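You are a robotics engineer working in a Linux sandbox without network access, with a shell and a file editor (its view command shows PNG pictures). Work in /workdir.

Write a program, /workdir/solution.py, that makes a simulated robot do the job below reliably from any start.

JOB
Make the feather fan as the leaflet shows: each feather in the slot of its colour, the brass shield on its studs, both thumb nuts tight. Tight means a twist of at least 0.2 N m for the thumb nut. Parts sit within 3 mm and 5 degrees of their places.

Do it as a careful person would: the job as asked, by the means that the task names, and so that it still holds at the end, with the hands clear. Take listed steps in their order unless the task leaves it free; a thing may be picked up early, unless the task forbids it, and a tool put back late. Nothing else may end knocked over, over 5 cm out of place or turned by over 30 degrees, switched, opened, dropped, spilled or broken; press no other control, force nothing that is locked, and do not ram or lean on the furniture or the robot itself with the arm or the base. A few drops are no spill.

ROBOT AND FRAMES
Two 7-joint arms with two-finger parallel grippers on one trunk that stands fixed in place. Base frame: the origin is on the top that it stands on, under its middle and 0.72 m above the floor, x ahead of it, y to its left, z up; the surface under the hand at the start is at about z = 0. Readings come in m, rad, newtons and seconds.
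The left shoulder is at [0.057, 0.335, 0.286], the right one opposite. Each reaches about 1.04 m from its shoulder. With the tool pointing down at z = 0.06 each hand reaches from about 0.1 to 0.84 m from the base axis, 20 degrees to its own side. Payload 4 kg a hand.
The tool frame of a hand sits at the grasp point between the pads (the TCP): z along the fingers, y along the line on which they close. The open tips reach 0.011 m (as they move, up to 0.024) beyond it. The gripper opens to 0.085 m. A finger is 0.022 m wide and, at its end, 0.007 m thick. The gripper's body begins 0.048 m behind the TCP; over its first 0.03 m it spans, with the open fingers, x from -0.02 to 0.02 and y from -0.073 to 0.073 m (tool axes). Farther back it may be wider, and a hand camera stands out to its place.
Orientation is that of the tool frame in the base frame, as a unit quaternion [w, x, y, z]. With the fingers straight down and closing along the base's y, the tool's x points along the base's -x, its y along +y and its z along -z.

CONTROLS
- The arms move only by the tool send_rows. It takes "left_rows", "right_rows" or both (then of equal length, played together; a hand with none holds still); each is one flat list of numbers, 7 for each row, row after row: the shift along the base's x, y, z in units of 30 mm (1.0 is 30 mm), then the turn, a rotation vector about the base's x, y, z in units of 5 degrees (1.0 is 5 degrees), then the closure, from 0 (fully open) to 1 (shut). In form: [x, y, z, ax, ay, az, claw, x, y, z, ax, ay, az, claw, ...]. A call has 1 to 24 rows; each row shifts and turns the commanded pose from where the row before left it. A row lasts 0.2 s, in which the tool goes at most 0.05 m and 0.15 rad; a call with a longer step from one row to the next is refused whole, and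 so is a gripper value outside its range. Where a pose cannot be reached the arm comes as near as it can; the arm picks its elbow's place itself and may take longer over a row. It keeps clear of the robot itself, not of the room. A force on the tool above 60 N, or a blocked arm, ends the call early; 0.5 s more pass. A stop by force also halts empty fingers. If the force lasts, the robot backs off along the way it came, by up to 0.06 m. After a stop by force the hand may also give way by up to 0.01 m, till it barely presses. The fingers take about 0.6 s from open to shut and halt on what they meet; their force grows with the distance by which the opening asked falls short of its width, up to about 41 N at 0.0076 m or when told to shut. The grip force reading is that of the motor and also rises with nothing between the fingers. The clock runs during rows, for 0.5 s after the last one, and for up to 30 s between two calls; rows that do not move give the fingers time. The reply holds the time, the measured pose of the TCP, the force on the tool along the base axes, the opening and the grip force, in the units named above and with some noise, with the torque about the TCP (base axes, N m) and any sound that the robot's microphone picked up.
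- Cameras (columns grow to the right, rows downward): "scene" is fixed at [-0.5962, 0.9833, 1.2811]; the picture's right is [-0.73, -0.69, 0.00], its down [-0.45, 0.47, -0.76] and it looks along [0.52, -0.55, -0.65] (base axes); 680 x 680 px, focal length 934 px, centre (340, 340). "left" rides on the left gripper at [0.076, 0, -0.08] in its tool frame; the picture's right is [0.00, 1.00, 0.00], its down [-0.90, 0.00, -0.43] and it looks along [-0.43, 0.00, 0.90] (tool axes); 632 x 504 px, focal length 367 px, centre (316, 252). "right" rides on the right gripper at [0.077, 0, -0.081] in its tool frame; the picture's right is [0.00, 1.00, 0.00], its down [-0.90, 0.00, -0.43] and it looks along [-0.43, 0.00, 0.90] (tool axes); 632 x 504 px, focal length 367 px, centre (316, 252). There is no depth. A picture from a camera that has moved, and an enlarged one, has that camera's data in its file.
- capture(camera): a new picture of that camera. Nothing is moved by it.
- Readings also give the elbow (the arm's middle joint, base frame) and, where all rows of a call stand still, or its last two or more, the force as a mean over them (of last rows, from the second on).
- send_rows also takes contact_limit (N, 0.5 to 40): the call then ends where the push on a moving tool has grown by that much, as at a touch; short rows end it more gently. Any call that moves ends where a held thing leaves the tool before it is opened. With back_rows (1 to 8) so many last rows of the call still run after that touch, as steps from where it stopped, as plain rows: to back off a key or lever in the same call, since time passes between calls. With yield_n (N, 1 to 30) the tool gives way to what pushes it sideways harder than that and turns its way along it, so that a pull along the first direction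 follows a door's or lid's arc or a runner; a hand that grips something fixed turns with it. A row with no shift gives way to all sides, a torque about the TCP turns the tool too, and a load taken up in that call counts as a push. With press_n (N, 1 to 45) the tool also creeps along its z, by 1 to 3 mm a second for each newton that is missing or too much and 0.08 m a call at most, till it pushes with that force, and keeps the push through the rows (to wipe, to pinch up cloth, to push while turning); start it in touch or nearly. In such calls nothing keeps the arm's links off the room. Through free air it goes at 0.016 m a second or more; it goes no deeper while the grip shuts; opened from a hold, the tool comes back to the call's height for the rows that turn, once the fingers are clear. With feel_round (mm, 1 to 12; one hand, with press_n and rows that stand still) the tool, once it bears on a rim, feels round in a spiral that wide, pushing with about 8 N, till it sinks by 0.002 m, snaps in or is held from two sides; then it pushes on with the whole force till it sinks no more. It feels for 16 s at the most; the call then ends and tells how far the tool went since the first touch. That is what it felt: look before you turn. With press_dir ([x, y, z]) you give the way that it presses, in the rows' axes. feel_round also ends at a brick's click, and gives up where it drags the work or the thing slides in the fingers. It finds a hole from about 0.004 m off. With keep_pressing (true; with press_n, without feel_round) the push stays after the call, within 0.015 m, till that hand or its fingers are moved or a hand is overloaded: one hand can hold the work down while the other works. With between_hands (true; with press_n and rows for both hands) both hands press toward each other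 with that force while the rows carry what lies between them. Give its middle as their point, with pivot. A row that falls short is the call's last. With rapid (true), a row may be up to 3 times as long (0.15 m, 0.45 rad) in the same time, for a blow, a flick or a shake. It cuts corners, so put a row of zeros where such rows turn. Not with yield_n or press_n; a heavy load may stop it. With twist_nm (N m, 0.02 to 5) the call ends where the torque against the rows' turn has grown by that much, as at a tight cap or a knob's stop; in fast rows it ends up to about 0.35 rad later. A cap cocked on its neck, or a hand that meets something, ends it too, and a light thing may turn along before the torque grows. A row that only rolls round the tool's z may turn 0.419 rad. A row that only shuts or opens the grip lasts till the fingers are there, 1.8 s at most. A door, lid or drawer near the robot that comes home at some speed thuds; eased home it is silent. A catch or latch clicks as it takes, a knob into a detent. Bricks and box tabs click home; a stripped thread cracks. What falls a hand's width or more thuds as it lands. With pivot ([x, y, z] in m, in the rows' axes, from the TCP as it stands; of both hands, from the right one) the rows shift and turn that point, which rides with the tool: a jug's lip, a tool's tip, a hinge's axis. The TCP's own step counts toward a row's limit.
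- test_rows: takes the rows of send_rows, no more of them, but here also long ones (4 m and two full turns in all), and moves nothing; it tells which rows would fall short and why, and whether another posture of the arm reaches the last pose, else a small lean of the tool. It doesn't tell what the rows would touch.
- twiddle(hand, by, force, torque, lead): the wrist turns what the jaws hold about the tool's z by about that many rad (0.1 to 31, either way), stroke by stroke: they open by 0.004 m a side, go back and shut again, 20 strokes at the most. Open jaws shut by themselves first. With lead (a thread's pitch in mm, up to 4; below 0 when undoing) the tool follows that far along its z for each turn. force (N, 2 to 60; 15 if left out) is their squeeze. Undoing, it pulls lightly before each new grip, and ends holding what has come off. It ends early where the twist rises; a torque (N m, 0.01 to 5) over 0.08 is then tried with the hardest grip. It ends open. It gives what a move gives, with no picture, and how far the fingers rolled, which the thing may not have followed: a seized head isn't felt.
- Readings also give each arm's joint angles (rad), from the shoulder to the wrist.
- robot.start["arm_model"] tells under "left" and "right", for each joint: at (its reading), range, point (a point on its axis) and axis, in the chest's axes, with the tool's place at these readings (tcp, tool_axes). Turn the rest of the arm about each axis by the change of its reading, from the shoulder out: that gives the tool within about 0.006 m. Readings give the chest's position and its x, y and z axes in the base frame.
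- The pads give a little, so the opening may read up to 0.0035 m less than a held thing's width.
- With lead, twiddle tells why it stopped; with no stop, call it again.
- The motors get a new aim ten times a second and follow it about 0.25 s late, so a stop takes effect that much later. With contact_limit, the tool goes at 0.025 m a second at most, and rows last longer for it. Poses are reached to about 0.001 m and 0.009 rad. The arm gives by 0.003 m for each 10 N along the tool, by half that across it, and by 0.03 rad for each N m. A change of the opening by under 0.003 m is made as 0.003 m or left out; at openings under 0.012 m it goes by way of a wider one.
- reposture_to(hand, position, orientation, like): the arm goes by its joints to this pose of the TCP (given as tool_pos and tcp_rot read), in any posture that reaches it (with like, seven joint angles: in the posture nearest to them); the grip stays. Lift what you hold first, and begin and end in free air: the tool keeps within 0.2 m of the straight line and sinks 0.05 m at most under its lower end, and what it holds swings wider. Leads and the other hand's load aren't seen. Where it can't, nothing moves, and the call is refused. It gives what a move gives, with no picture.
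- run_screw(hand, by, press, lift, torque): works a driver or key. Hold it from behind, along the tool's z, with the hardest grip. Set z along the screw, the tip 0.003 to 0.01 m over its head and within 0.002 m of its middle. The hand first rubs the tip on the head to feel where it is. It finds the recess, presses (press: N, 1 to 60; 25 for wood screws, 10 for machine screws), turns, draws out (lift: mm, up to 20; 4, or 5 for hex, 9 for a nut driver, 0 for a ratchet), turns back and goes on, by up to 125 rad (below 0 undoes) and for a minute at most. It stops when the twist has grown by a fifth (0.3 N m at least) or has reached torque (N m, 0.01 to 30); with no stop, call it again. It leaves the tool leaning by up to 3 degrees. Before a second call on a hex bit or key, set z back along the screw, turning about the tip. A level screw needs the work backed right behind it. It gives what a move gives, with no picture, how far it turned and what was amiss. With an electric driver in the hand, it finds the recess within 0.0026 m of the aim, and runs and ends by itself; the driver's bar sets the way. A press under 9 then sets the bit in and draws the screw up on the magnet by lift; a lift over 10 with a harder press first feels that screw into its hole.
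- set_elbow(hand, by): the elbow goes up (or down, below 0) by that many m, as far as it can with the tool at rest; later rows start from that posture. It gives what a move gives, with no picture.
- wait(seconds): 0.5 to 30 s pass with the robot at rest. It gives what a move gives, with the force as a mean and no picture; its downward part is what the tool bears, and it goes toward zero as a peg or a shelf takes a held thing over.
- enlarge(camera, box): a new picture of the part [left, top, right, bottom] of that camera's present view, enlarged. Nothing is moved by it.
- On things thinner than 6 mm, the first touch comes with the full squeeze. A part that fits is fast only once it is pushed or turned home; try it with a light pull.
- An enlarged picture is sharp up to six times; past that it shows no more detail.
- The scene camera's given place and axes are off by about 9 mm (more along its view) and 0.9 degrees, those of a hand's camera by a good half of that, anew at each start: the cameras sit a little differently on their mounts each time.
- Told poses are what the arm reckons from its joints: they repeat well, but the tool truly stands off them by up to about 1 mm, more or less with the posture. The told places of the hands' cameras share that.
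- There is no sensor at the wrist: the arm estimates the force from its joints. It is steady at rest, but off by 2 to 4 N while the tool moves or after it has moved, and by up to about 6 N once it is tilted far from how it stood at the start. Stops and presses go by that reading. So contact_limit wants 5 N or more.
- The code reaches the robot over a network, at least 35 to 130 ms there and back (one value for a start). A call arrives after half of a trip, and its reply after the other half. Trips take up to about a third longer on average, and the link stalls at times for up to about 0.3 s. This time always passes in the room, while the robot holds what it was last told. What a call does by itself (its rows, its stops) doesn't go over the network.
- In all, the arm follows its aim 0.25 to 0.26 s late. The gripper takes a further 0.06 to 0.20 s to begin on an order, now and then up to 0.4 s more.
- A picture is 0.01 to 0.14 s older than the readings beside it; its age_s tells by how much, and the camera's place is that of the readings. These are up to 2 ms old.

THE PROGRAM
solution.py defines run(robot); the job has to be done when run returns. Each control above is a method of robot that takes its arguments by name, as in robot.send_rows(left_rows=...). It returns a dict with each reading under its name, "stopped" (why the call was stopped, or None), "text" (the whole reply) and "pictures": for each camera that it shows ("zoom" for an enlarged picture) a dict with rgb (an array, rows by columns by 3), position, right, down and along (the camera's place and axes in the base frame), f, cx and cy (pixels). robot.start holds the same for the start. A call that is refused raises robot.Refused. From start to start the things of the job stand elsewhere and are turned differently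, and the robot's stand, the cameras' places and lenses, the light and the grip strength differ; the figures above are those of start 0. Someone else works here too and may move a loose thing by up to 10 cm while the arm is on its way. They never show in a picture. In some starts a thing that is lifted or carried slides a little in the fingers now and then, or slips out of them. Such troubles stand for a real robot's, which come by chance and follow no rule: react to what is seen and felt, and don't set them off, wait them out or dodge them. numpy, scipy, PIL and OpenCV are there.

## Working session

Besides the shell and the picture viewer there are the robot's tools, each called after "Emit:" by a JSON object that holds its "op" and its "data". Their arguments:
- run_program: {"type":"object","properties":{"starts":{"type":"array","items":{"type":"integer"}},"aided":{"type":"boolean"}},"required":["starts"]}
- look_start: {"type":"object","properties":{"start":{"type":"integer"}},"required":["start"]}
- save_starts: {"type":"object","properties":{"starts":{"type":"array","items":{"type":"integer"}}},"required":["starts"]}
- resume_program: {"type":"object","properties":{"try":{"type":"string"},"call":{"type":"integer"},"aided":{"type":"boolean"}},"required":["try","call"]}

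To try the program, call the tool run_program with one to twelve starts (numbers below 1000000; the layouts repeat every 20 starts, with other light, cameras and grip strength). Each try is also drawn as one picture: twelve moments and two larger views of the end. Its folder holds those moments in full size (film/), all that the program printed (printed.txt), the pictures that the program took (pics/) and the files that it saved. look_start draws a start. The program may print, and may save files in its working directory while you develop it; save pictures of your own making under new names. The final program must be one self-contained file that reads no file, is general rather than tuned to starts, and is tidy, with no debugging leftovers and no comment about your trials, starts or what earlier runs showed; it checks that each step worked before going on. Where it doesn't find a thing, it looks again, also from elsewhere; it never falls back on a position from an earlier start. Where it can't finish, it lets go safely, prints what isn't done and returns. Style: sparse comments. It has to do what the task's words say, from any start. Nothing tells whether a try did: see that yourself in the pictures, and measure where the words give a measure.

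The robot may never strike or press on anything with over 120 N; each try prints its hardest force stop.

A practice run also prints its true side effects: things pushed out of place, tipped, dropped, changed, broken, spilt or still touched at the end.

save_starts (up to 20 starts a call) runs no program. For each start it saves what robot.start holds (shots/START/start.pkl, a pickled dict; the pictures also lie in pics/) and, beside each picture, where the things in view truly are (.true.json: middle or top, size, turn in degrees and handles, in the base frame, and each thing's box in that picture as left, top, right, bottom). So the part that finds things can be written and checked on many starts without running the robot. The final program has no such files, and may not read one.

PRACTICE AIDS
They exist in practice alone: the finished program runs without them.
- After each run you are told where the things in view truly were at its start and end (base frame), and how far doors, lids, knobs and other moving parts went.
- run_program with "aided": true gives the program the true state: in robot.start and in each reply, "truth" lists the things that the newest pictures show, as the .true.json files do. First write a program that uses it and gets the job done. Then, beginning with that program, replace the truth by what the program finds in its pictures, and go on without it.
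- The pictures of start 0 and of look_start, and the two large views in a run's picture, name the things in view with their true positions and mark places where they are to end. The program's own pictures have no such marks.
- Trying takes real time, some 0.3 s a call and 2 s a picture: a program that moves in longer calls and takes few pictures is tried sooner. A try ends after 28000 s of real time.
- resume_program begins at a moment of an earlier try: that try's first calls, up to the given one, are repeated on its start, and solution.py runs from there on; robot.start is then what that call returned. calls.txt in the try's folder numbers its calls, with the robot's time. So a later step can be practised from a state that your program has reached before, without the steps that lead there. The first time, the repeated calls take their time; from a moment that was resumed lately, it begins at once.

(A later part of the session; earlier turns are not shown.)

```bash
cd /workdir; ls dev; wc -l dev/k1.py dev/w1.py dev/v1.py dev/v2.py dev/j0.py dev/j1.py
```

```text
att.py
ba.py
base.py
base2.py
build.sh
c1.py
c10.py
c11.py
c12.py
c13.py
c14.py
c15.py
c16.py
c17.py
c18.py
c19.py
c2.py
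c20.py
c21.py
c22.py
c23.py
c24.py
c25.py
c26.py
c27.py
c28.py
c29.py
c3.py
c30.py
c31.py
c32.py
c32b.py
c33.py
c34.py
c35.py
c36.py
c37.py
c38.py
c39.py
c4.py
c5.py
c6.py
c7.py
c8.py
c9.py
cal2.pkl
ctl.py
d0.py
dry.py
dry2.py
e19.py
e20.py
e21.py
e22.py
e24.py
fake.py
j0.py
j1.py
k1.py
kin.py
lg.py
log.py
m2.py
meas.py
modes.py
mont.py
mounts.pkl
old
post.pkl
r2.py
r3.py
r4.py
reach.py
rect.py
s1.py
s2.py
sh.py
st.py
start.py
t1.py
t2.py
t3.py
t4.py
t5.py
t6.py
v1.py
v2.py
w1.py
x0.py
x1.py
x2.py
x3.py
x4.py
x5.py
  366 dev/k1.py
   89 dev/w1.py
  248 dev/v1.py
  157 dev/v2.py
   83 dev/j0.py
  655 dev/j1.py
 1598 total
```

```bash
cd /workdir/dev; cat k1.py w1.py
```

```text
"""Builds the feather fan: the long row, the short row, the shield, the two thumb nuts."""
from collections import Counter, namedtuple
from functools import cache
from heapq import heappop, heappush
from itertools import count, islice, product

import cv2
import numpy as np
from scipy.ndimage import gaussian_filter1d
from scipy.optimize import least_squares
from scipy.sparse.csgraph import shortest_path
from scipy.spatial import ConvexHull
from scipy.spatial.distance import cdist
from scipy.spatial.transform import Rotation as Rot

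HANDS = ('left', 'right')
OTHER = {'left': 'right', 'right': 'left'}
SIDE = {'left': 1, 'right': -1}
X, Y, Z = np.eye(3)
inv = np.linalg.inv
norm = np.linalg.norm


class Mishap(Exception):
    """A step did not work."""


# ---- geometry

def unit(v):
    return v / norm(v, axis=-1, keepdims=True)


def frame(R=np.eye(3), p=(0, 0, 0)):
    T = np.eye(4)
    T[:3, :3], T[:3, 3] = R, p
    return T


def shift(x=0., y=0., z=0.):
    return frame(p=(x, y, z))


def turn(axis, deg):
    return frame(Rot.from_rotvec(np.radians(deg) * axis).as_matrix())


def nudge(v):
    return frame(Rot.from_rotvec(v[3:6]).as_matrix(), v[:3])


def apply(T, points):
    return np.asarray(points) @ T[:3, :3].T + T[:3, 3]


def level(T, height):
    return shift(*T[:2, 3], height) @ turn(Z, np.degrees(np.arctan2(T[1, 0], T[0, 0])))


def pointing(heading, tilt):
    """Tool leaning by tilt from the vertical, its fingers toward heading, its camera underneath."""
    return turn(Z, heading) @ turn(Y, 180 - tilt)


def balls(points, radius):
    points = np.reshape(points, (-1, 3))
    return np.c_[points, np.broadcast_to(radius, len(points))]


def rod(a, b, radius, n):
    return balls(np.linspace(a, b, n), radius)


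def slab(xs, ys, top, radius):
    axes = [np.linspace(a + radius, b - radius, int((b - a) / radius / 1.4) + 1) for a, b in (xs, ys)]
    return balls(np.stack(np.meshgrid(*axes, top - radius), -1), radius)


def placed(T, shape):
    return np.c_[apply(T, shape[:, :3]), shape[:, 3]]


def ball_gap(centres, radii, shape):
    """Least distance, up to 5 cm, between each set of balls and a shape."""
    gaps, radii = [], np.reshape(radii, (-1, 1))
    for points in centres:
        low, high = (points - radii).min(0) - .05, (points + radii).max(0) + .05
        near = shape[((shape[:, :3] + shape[:, 3:] > low) & (shape[:, :3] - shape[:, 3:] < high)).all(1)]
        gaps.append((cdist(points, near[:, :3]) - near[:, 3] - radii).min(initial=.05))
    return np.array(gaps)


# ---- the robot's body

MAST = np.vstack([rod((0, 0, .03), (0, 0, .09), .055, 2), rod((-.07, 0, .1), (.09, 0, .1), .035, 6),
                  rod((0, 0, .09), (-.144, 0, .715), .028, 20), rod((-.144, 0, .715), (-.14, 0, .87), .035, 5),
                  rod((-.14, 0, .87), (0, 0, .83), .07, 4)])
LINK_RADII = np.repeat([.05, .052, .048, .045], [6, 12, 10, 4])
HAND_BALLS = np.array([[0, 0, -.02, .07], [.02, 0, -.08, .09], [.02, 0, -.14, .09]])
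CAMERA = frame(np.c_[Y, unit(np.array([-.9, 0, -.43])), unit(np.array([-.43, 0, .9]))], (.076, 0, -.08))


def fingertip(opening):
    return np.sqrt(.0575 ** 2 - (opening / 2 - .0055) ** 2) - .033


def hand_boxes(opening):
    h, tip = opening / 2, fingertip(opening)
    finger = [(.011, h, h + .0065, tip - .006, tip),
              (.011, h, h + .013, tip - .0375, tip - .006),
              (.0135, h, h + .022, tip - .046, tip - .0375),
              (.0195, max(0, h - .012), h + .032, tip - .064, tip - .046),
              (.0195, 0, max(.052, h + .031), tip - .078, tip - .064),
              (.0195, 0, max(.063, h + .028), -.095, tip - .078)]
    boxes = [(-x, x, *sorted((s * a, s * b)), c, d) for x, a, b, c, d in finger for s in (-1, 1)]
    boxes += [(-.0375, .0375, -.0425, .0425, -.15, -.075), (-.055, -.03, -.02, .02, -.125, -.083),
              (.03, .1, -.047, .047, -.125, -.078), (-.045, .085, -.05, .05, -.185, -.125)]
    return np.reshape(boxes, (-1, 3, 2))


def hand_gap(T, opening, shape, floor):
    """Least distance between the hand, at each of the poses T, and a set of balls."""
    boxes = hand_boxes(opening)
    middle, half = boxes.mean(2), np.diff(boxes)[..., 0] / 2
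    T = np.reshape(T, (-1, 4, 4))
    local = (shape[:, :3] - T[:, None, :3, 3]) @ T[:, :3, :3]
    i, j = np.nonzero((np.abs(local - [.02, 0, -.08]) - shape[:, 3:] < [.11, .105, .135]).all(2))
    d = np.abs(local[i, j, None] - middle) - half
    d = norm(np.maximum(d, 0), axis=2) + np.minimum(d.max(2), 0)
    gap = (T[:, 2, :3] @ middle.T - np.abs(T[:, 2, :3]) @ half.T).min(1) + T[:, 2, 3] - floor
    np.minimum.at(gap, i, d.min(1) - shape[j, 3])
    return np.minimum(gap, .03)


class Arm:
    """Kinematics of one arm, for many postures at once."""

    def __init__(self, start, hand):
        model, chest = start['arm_model'][hand], np.array(start['chest position'])
        self.at, self.axis = np.array(model['at']), unit(np.array(model['axis']))
        self.low, self.high = np.array(model['range']).T
        self.point = np.array(model['point']) + chest
        self.tool = frame(Rot.from_matrix(np.array(model['tool_axes']).T).as_matrix(), model['tcp'] + chest)
        self.cross = np.array([np.cross(np.eye(3), a) for a in self.axis])
        self.seeds = np.random.default_rng(0).uniform(self.low, self.high, (96, 7)) * [1, .5, 1, 1, 1, .8, 1]

    def forward(self, q):
        d = (np.atleast_2d(q) - self.at)[..., None, None]
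        turns = np.eye(3) + np.sin(d) * self.cross + (1 - np.cos(d)) * (self.cross @ self.cross)
        T = np.tile(np.eye(4), (len(d), 1, 1))
        points, axes = np.empty((2, len(d), 7, 3))
        R, t = T[:, :3, :3], T[:, :3, 3]
        for i in range(7):
            points[:, i], axes[:, i] = R @ self.point[i] + t, R @ self.axis[i]
            R = R @ turns[:, i]
            t = points[:, i] - R @ self.point[i]
        T[:, :3, :3], T[:, :3, 3] = R, t
        T = T @ self.tool
        return T, points, np.concatenate([np.cross(axes, T[:, None, :3, 3] - points), .3 * axes], 2)

    def inverse(self, goal, q, steps=20):
        q = np.array(np.atleast_2d(q), float)
        for _ in range(steps):
            T, _, J = self.forward(q)
            spin = Rot.from_matrix(goal[..., :3, :3] @ T[:, :3, :3].transpose(0, 2, 1)).as_rotvec()
            error = np.c_[goal[..., :3, 3] - T[:, :3, 3], .3 * spin]
            good = norm(error, axis=1) < 1e-4
            if good.all():
                break
            dq = (J @ np.linalg.solve(J.transpose(0, 2, 1) @ J + 1e-4 * np.eye(6), error[..., None]))[..., 0]
            q += dq * np.minimum(1, .6 / (np.abs(dq).max(1, keepdims=True) + 1e-9))
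        return q, good

    def ease(self, q):
        """1 where every joint is far enough from its stops for the arm to follow rows calmly."""
        slack = np.minimum(q - self.low, self.high - q)
        return (slack / [.4, .4, .4, .12, .4, .3, .4]).min(-1)

    def agility(self, q):
        return np.linalg.svd(self.forward(q)[2], compute_uv=False)[:, -1] / .06

    def links(self, q):
        T, points, _ = self.forward(q)
        shoulder, elbow, wrist = points[:, 1], points[:, 3], points[:, 5]
        flange = T[:, :3, 3] - .19 * T[:, :3, 2]
        spans = [(shoulder * [1, 1, 0], shoulder, 6), (shoulder, elbow, 12), (elbow, wrist, 10), (wrist, flange, 4)]
        return T, np.concatenate([np.linspace(a, b, n + 1, axis=1)[:, 1:] for a, b, n in spans], 1)


class Load:
    """What a hand holds, with its pose in the tool frame."""

    def __init__(self, part, pose, width):
        self.part, self.shape, self.pose, self.width, self.shelved = part, part.shape, pose, width, False


class Rig:
    """Both arms, with what they hold."""

    def __init__(self, robot):
        self.robot, self.state = robot, robot.start
        self.arms = {h: Arm(robot.start, h) for h in HANDS}
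        self.asked = {h: self.opening(h) for h in HANDS}
        self.load = dict.fromkeys(HANDS)
        self.random = np.random.default_rng(0)

    def joints(self, hand):
        return np.array(self.state[hand + '_joint angles'])

    def pose(self, hand):
        w, x, y, z = self.state[hand + '_tcp_rot']
        return frame(Rot.from_quat([x, y, z, w]).as_matrix(), self.state[hand + '_tool_pos'])

    def opening(self, hand):
        return self.state[hand + '_opening']

    def body(self, hand, q):
        T, links = self.arms[hand].links(q)
        return np.vstack([balls(links[0], LINK_RADII), [[*links[0, 5], .065]], placed(T[0], HAND_BALLS)])

    def link_gap(self, links, world):
        links, radii = links[:, 8:], LINK_RADII[8:]
        room = np.minimum(links - [-.35, -.9, 0], [.9, .9, 1.4] - links).min(2) - radii
        return np.minimum(ball_gap(links, radii, world), room.min(1)) - .01

    def postures(self, hand, path, world):
        """Postures at the first pose of a path, and for each a grade: 1 if it follows the path with ease."""
        arm = self.arms[hand]
        spans = [norm(apply(T, [0, 0, -.31]) - arm.point[1]) for T in path]
        if min(spans) < .245 or max(spans) > .73:
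            return np.zeros((0, 7)), np.zeros(0)
        q, good = arm.inverse(path[0], np.vstack([arm.seeds, self.joints(hand)]))
        q = (q + np.pi) % (2 * np.pi) - np.pi
        q = first = q[good & (arm.ease(q) > .1)]
        grade = np.ones(len(q))
        for T in path if len(q) else ():
            q, good = arm.inverse(T, q, 8)
            gap = self.link_gap(arm.links(q)[1], world)
            grade = np.min([grade, good, arm.ease(q), arm.agility(q), gap / .015], 0)
        return first[grade > 0], grade[grade > 0]

    def route(self, hand, goal, world):
        """Postures that lead to the goal on straight lines of the joints."""
        arm, start, load = self.arms[hand], self.joints(hand), self.load[hand]
        near = np.vstack([world, self.body(hand, start)[:6]])

        def gaps(q):
            T, links = arm.links(q)
            gap = np.minimum(hand_gap(T, self.opening(hand), near, BOARD), self.link_gap(links, world))
            if load:
                held = apply(load.pose, load.shape[:, :3]) @ T[:, :3, :3].transpose(0, 2, 1) + T[:, None, :3, 3]
                gap = np.min([gap, ball_gap(held, load.shape[:, 3], near), held[..., 2].min(1) - BOARD], 0)
            return gap, T[:, :3, 3]

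        end_gaps, ends = gaps([start, goal])

        def free(q):
            gap, p = gaps(q)
            need = (end_gaps - .003 + .1 * norm(p[:, None] - ends, axis=2)).min(1)
            return gap > np.minimum(need, load.part.berth if load else .022), p

        def passable(a, b, stray):
            for n in (7, int(np.abs(b - a) @ [.7, .7, .5, .5, .35, .35, .1] / .02) + 3):
                ok, p = free(np.linspace(a, b, n))
                line = np.linspace(p[0], p[-1], n)
                if not ok.all() or norm(p - line, axis=1).max() > stray or p[:, 2].min() < line[:, 2].min() - .04:
                    return False
            return True

        if passable(start, goal, .05 if load else .15):
            return [goal]
        for spread, stray in ((.1, .04), (.25, .05), (.5, .08), (.9, .15)):
            t = np.clip(self.random.uniform(-.1, 1.1, (200, 1)), 0, 1)
            via = start + t * (goal - start) + self.random.normal(0, spread, (200, 7)) * self.random.random((200, 1))
            T = arm.forward(via)[0]
            T[:, :3, 3] = ends[0] + t * (ends[1] - ends[0]) + self.random.normal(0, stray / 2, (200, 3))
            T[:, 2, 3] += self.random.uniform(0, .2, 200)
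            via = arm.inverse(T, via, 5)[0]
            nodes = np.vstack([start, goal, via[(arm.ease(via) > .1) & (arm.agility(via) > .4) & free(via)[0]]])
            p = arm.forward(nodes)[0][:, :3, 3]
            cost = np.abs(nodes[:, None] - nodes).max(2) + 4 * norm(p[:, None] - p, axis=2) + .3
            tested = set()
            for _ in range(150):
                before = shortest_path(cost, indices=0, return_predecessors=True)[1]
                if before[1] < 0:
                    break
                way = [1]
                while way[0]:
                    way.insert(0, before[way[0]])
                for edge in zip(way, way[1:]):
                    if edge not in tested and not passable(*nodes[list(edge)], stray if load else .15):
                        cost[edge] = cost[edge[::-1]] = 0
                        break
                    tested.add(edge)
                else:
                    return nodes[way[1:]]
        return None

    def travel(self, hand, path, world, then=None):
        """Brings the tool to the first pose of a path, in a posture that suits it and the path that comes next."""
        arm, world = self.arms[hand], np.vstack([world, self.body(OTHER[hand], self.joints(OTHER[hand]))])
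        q, grade = self.postures(hand, path, world)
        if len(q):
            merit = 3 * grade + 2 * arm.forward(q)[1][:, 3, 2] - .1 * np.abs(q[:, [0, 2]]).sum(1)
            merit -= (.6 if self.load[hand] else .25) * np.abs(q - self.joints(hand)).max(1)
            later, grade = self.postures(hand, then, world) if then else ((), ())
            if len(later):
                merit += (3 * grade - .6 * np.abs(q[:, None] - later).max(2)).max(1)
            q = q[np.argsort(-merit)[:5]]
        for goal in q:
            route = self.route(hand, goal, world)
            if route is not None and all(self.reposture(hand, via) for via in route):
                return
        raise Mishap(f'the {hand} arm finds no way to {np.round(path[0][:3, 3], 2)}')

    def reposture(self, hand, q, splits=2):
        T = self.arms[hand].forward(q)[0][0]
        x, y, z, w = Rot.from_matrix(T[:3, :3]).as_quat().tolist()
        try:
            self.take_in(self.robot.reposture_to(hand=hand, position=T[:3, 3].tolist(), orientation=[w, x, y, z],
                                                 like=q.tolist()))
        except self.robot.Refused:
            return splits > 0 and all(self.reposture(hand, via, splits - 1) for via in ((self.joints(hand) + q) / 2, q))
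        return norm(self.pose(hand)[:3, 3] - T[:3, 3]) < .01

    def take_in(self, reply):
        self.state = reply
        for hand, load in self.load.items():
            if load and abs(self.opening(hand) - load.width) > .0018:
                load.width = self.opening(hand)
                raise Mishap(f'the {load.part.name} slipped in the {hand} hand')

    def send(self, hand, rows, **options):
        claw = np.clip(1 - self.asked[hand] / .085, 0, 1)
        for i in range(0, len(rows), 24):
            flat = [float(v) for row in rows[i:i + 24] for v in (*row, claw)]
            self.take_in(self.robot.send_rows(**{hand + '_rows': flat}, **options))
            if self.state['stopped']:
                return False
        return True

    def glide(self, hand, *poses, step=.015, opening=None, **options):
        """Sets the opening, then goes on straight lines through the poses; False if the move was stopped."""
        rows, here = [], self.pose(hand)
        if opening is not None:
            self.asked[hand], rows = opening, [np.zeros(6)]
        for T in poses:
            move, spin = T[:3, 3] - here[:3, 3], Rot.from_matrix(T[:3, :3] @ here[:3, :3].T).as_rotvec()
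            n = int(max(norm(move) / step, norm(spin) / .145)) + 1
            rows += [np.r_[move / .03, spin / np.radians(5)] / n] * n
            here = T
        return self.send(hand, rows, **options)

    def open(self, hand, opening):
        self.load[hand] = None
        if self.asked[hand] != opening:
            self.glide(hand, opening=opening)

    def seize(self, hand, part, pose):
        self.glide(hand, opening=0)
        if abs(self.opening(hand) - part.width) > .002:
            raise Mishap(f'the {hand} hand missed the {part.name}')
        self.load[hand] = Load(part, inv(self.pose(hand)) @ pose, self.opening(hand))

    def move(self, hand, by, step=.008, **options):
        return self.glide(hand, shift(*by) @ self.pose(hand), step=step, **options)


# ---- the parts, in metres; a feather's frame lies where its tang enters a slot, z along the quill

BOARD, RACK, MARBLE = .009, .0315, .031
ARCH_AXIS, ARCH_RADIUS, TANG = .007, .074, .0205
ROWS = ((.0492, {-40: 'red', -24: 'green', -8: 'brown', 8: 'brown', 24: 'green', 40: 'red'}),
        (.0192, {-32: 'yellow', -16: 'blue', 0: 'white', 16: 'blue', 32: 'yellow'}))
LENGTH = dict(red=.1545, green=.1545, brown=.1545, yellow=.1095, blue=.1095, white=.1095)
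STUDS, STUD_TOP = np.array([[-.038, -.068, MARBLE], [-.038, .068, MARBLE]]), .047
SHIELD_SEAT, NUT_HEIGHT, NUT_SEAT, PITCH = shift(-.032, 0, MARBLE), .013, .0465, .001


def on_arch(x, angle, radius=ARCH_RADIUS):
    return shift(x, 0, ARCH_AXIS) @ turn(X, -angle) @ shift(z=radius)


def feather_shape(colour):
    length = LENGTH[colour]
    parts = [rod((0, 0, .008), (0, 0, .023), .006, 4), rod((0, 0, .003 - TANG), (0, 0, 0), .003, 4)]
    for z in np.arange(.03, length, .006):
        half = min(.017, .006 + .031 * (z - .028) / (length - .028), .008 + .6 * (length - z)) - .0015
        parts.append(rod((0, -half, z), (0, half, z), .0015, 5))
    return np.vstack(parts)


RACK_SHAPE = slab((-.012, .012), (-.032, .032), 0, .006)
FOOT_SHAPE = np.vstack([slab((-.065, .065), (-.12, .12), MARBLE, .008)]
                       + [placed(on_arch(0, a), rod((.014, 0, -.006), (.054, 0, -.006), .006, 6)) for a in range(-70, 71, 7)]
                       + [rod(s, s + .013 * Z, .003, 4) for s in STUDS])
SHIELD_SHAPE = np.vstack([slab((-.02, .032), (-.082, .082), .003, .0045), rod((0, 0, .005), (0, 0, .012), .009, 2)]
                         + [placed(turn(X, a), rod((.0305, 0, .02), (.0305, 0, .045), .003, 5)) for a in range(-90, 91, 12)])
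NUT_SHAPE = balls([[.0065 * np.cos(a), .0065 * np.sin(a), -.0065] for a in np.arange(6) * np.pi / 3], .0065)


def feather_grasp(heading, tilt, reach=.011):
    """The tool in a feather's frame: the pads hold the collar and pass under the vane."""
    return shift(z=.025) @ pointing(heading, tilt) @ shift(.011, 0, reach - .025)


def low_grasp(heading, tilt):
    """For a lying feather: the fingertips reach only just past its axis."""
    return feather_grasp(heading, tilt, .005 / np.sin(np.radians(tilt)))


def shield_grasp(heading, tilt):
    return shift(z=.006) @ pointing(heading, tilt) @ shift(z=-.0235)


def nut_grasp(heading, tilt, depth=.009):
    return shift(z=-depth) @ pointing(heading, tilt) @ shift(z=-.023)


GRASP_OPENING, RELEASE_OPENING = .02, .0155
PADS = shift(-.008, 0, .019)
GRASPS = [(heading, tilt) for headings, tilts in (((-15, 15, 165, 195), (30, 25, 35, 22)),
                                                  ((-105, -75, 75, 105), (35, 30, 42)),
                                                  ((-45, 45, 135, 225), (35, 40, 45)))
          for tilt in tilts for heading in headings]
BRASS_GRASPS = [(side * heading, tilt) for tilt in (8, 0, 16, 28)
                for heading in (15, 30, 45, 60, 0, *range(75, 181, 15)) for side in (-1, 1)]


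def feather_path(seat, grasp):
    """Tool poses: standing off, over the slot, in the slot, and drawn back from the collar."""
    return [seat @ shift(z=.035) @ grasp @ shift(z=-.055), seat @ shift(z=TANG + .005) @ grasp, seat @ grasp,
            seat @ grasp @ shift(z=-.028)]


def approach(tool):
    return [shift(z=.06) @ tool @ shift(z=-.04), tool @ shift(z=-.025), tool]


def laid_down(grasp):
    """How a feather is laid on the table from this grasp: nearly level, its vane as flat as the hand allows."""
    heading = np.degrees(np.arctan2(grasp[1, 2], grasp[0, 2]))
    roll = np.clip((heading + 90) % 180 - 90, -45, 45) - heading
    return shift(-.06, 0, .004) @ turn(Y, 75) @ shift(z=TANG) @ turn(Z, roll)


class Socket:
    """A slot of the arch (with its colour and angle) or a hole in a rack."""

    def __init__(self, pose, colour=None, angle=0, holds=None):
        self.pose, self.colour, self.angle, self.holds = pose, colour, angle, holds

    def feather_pose(self):
        sag = 3.4 * np.sign(self.angle)
        return self.pose @ shift(z=-.01) @ turn(X, -sag) @ shift(z=.01)
```

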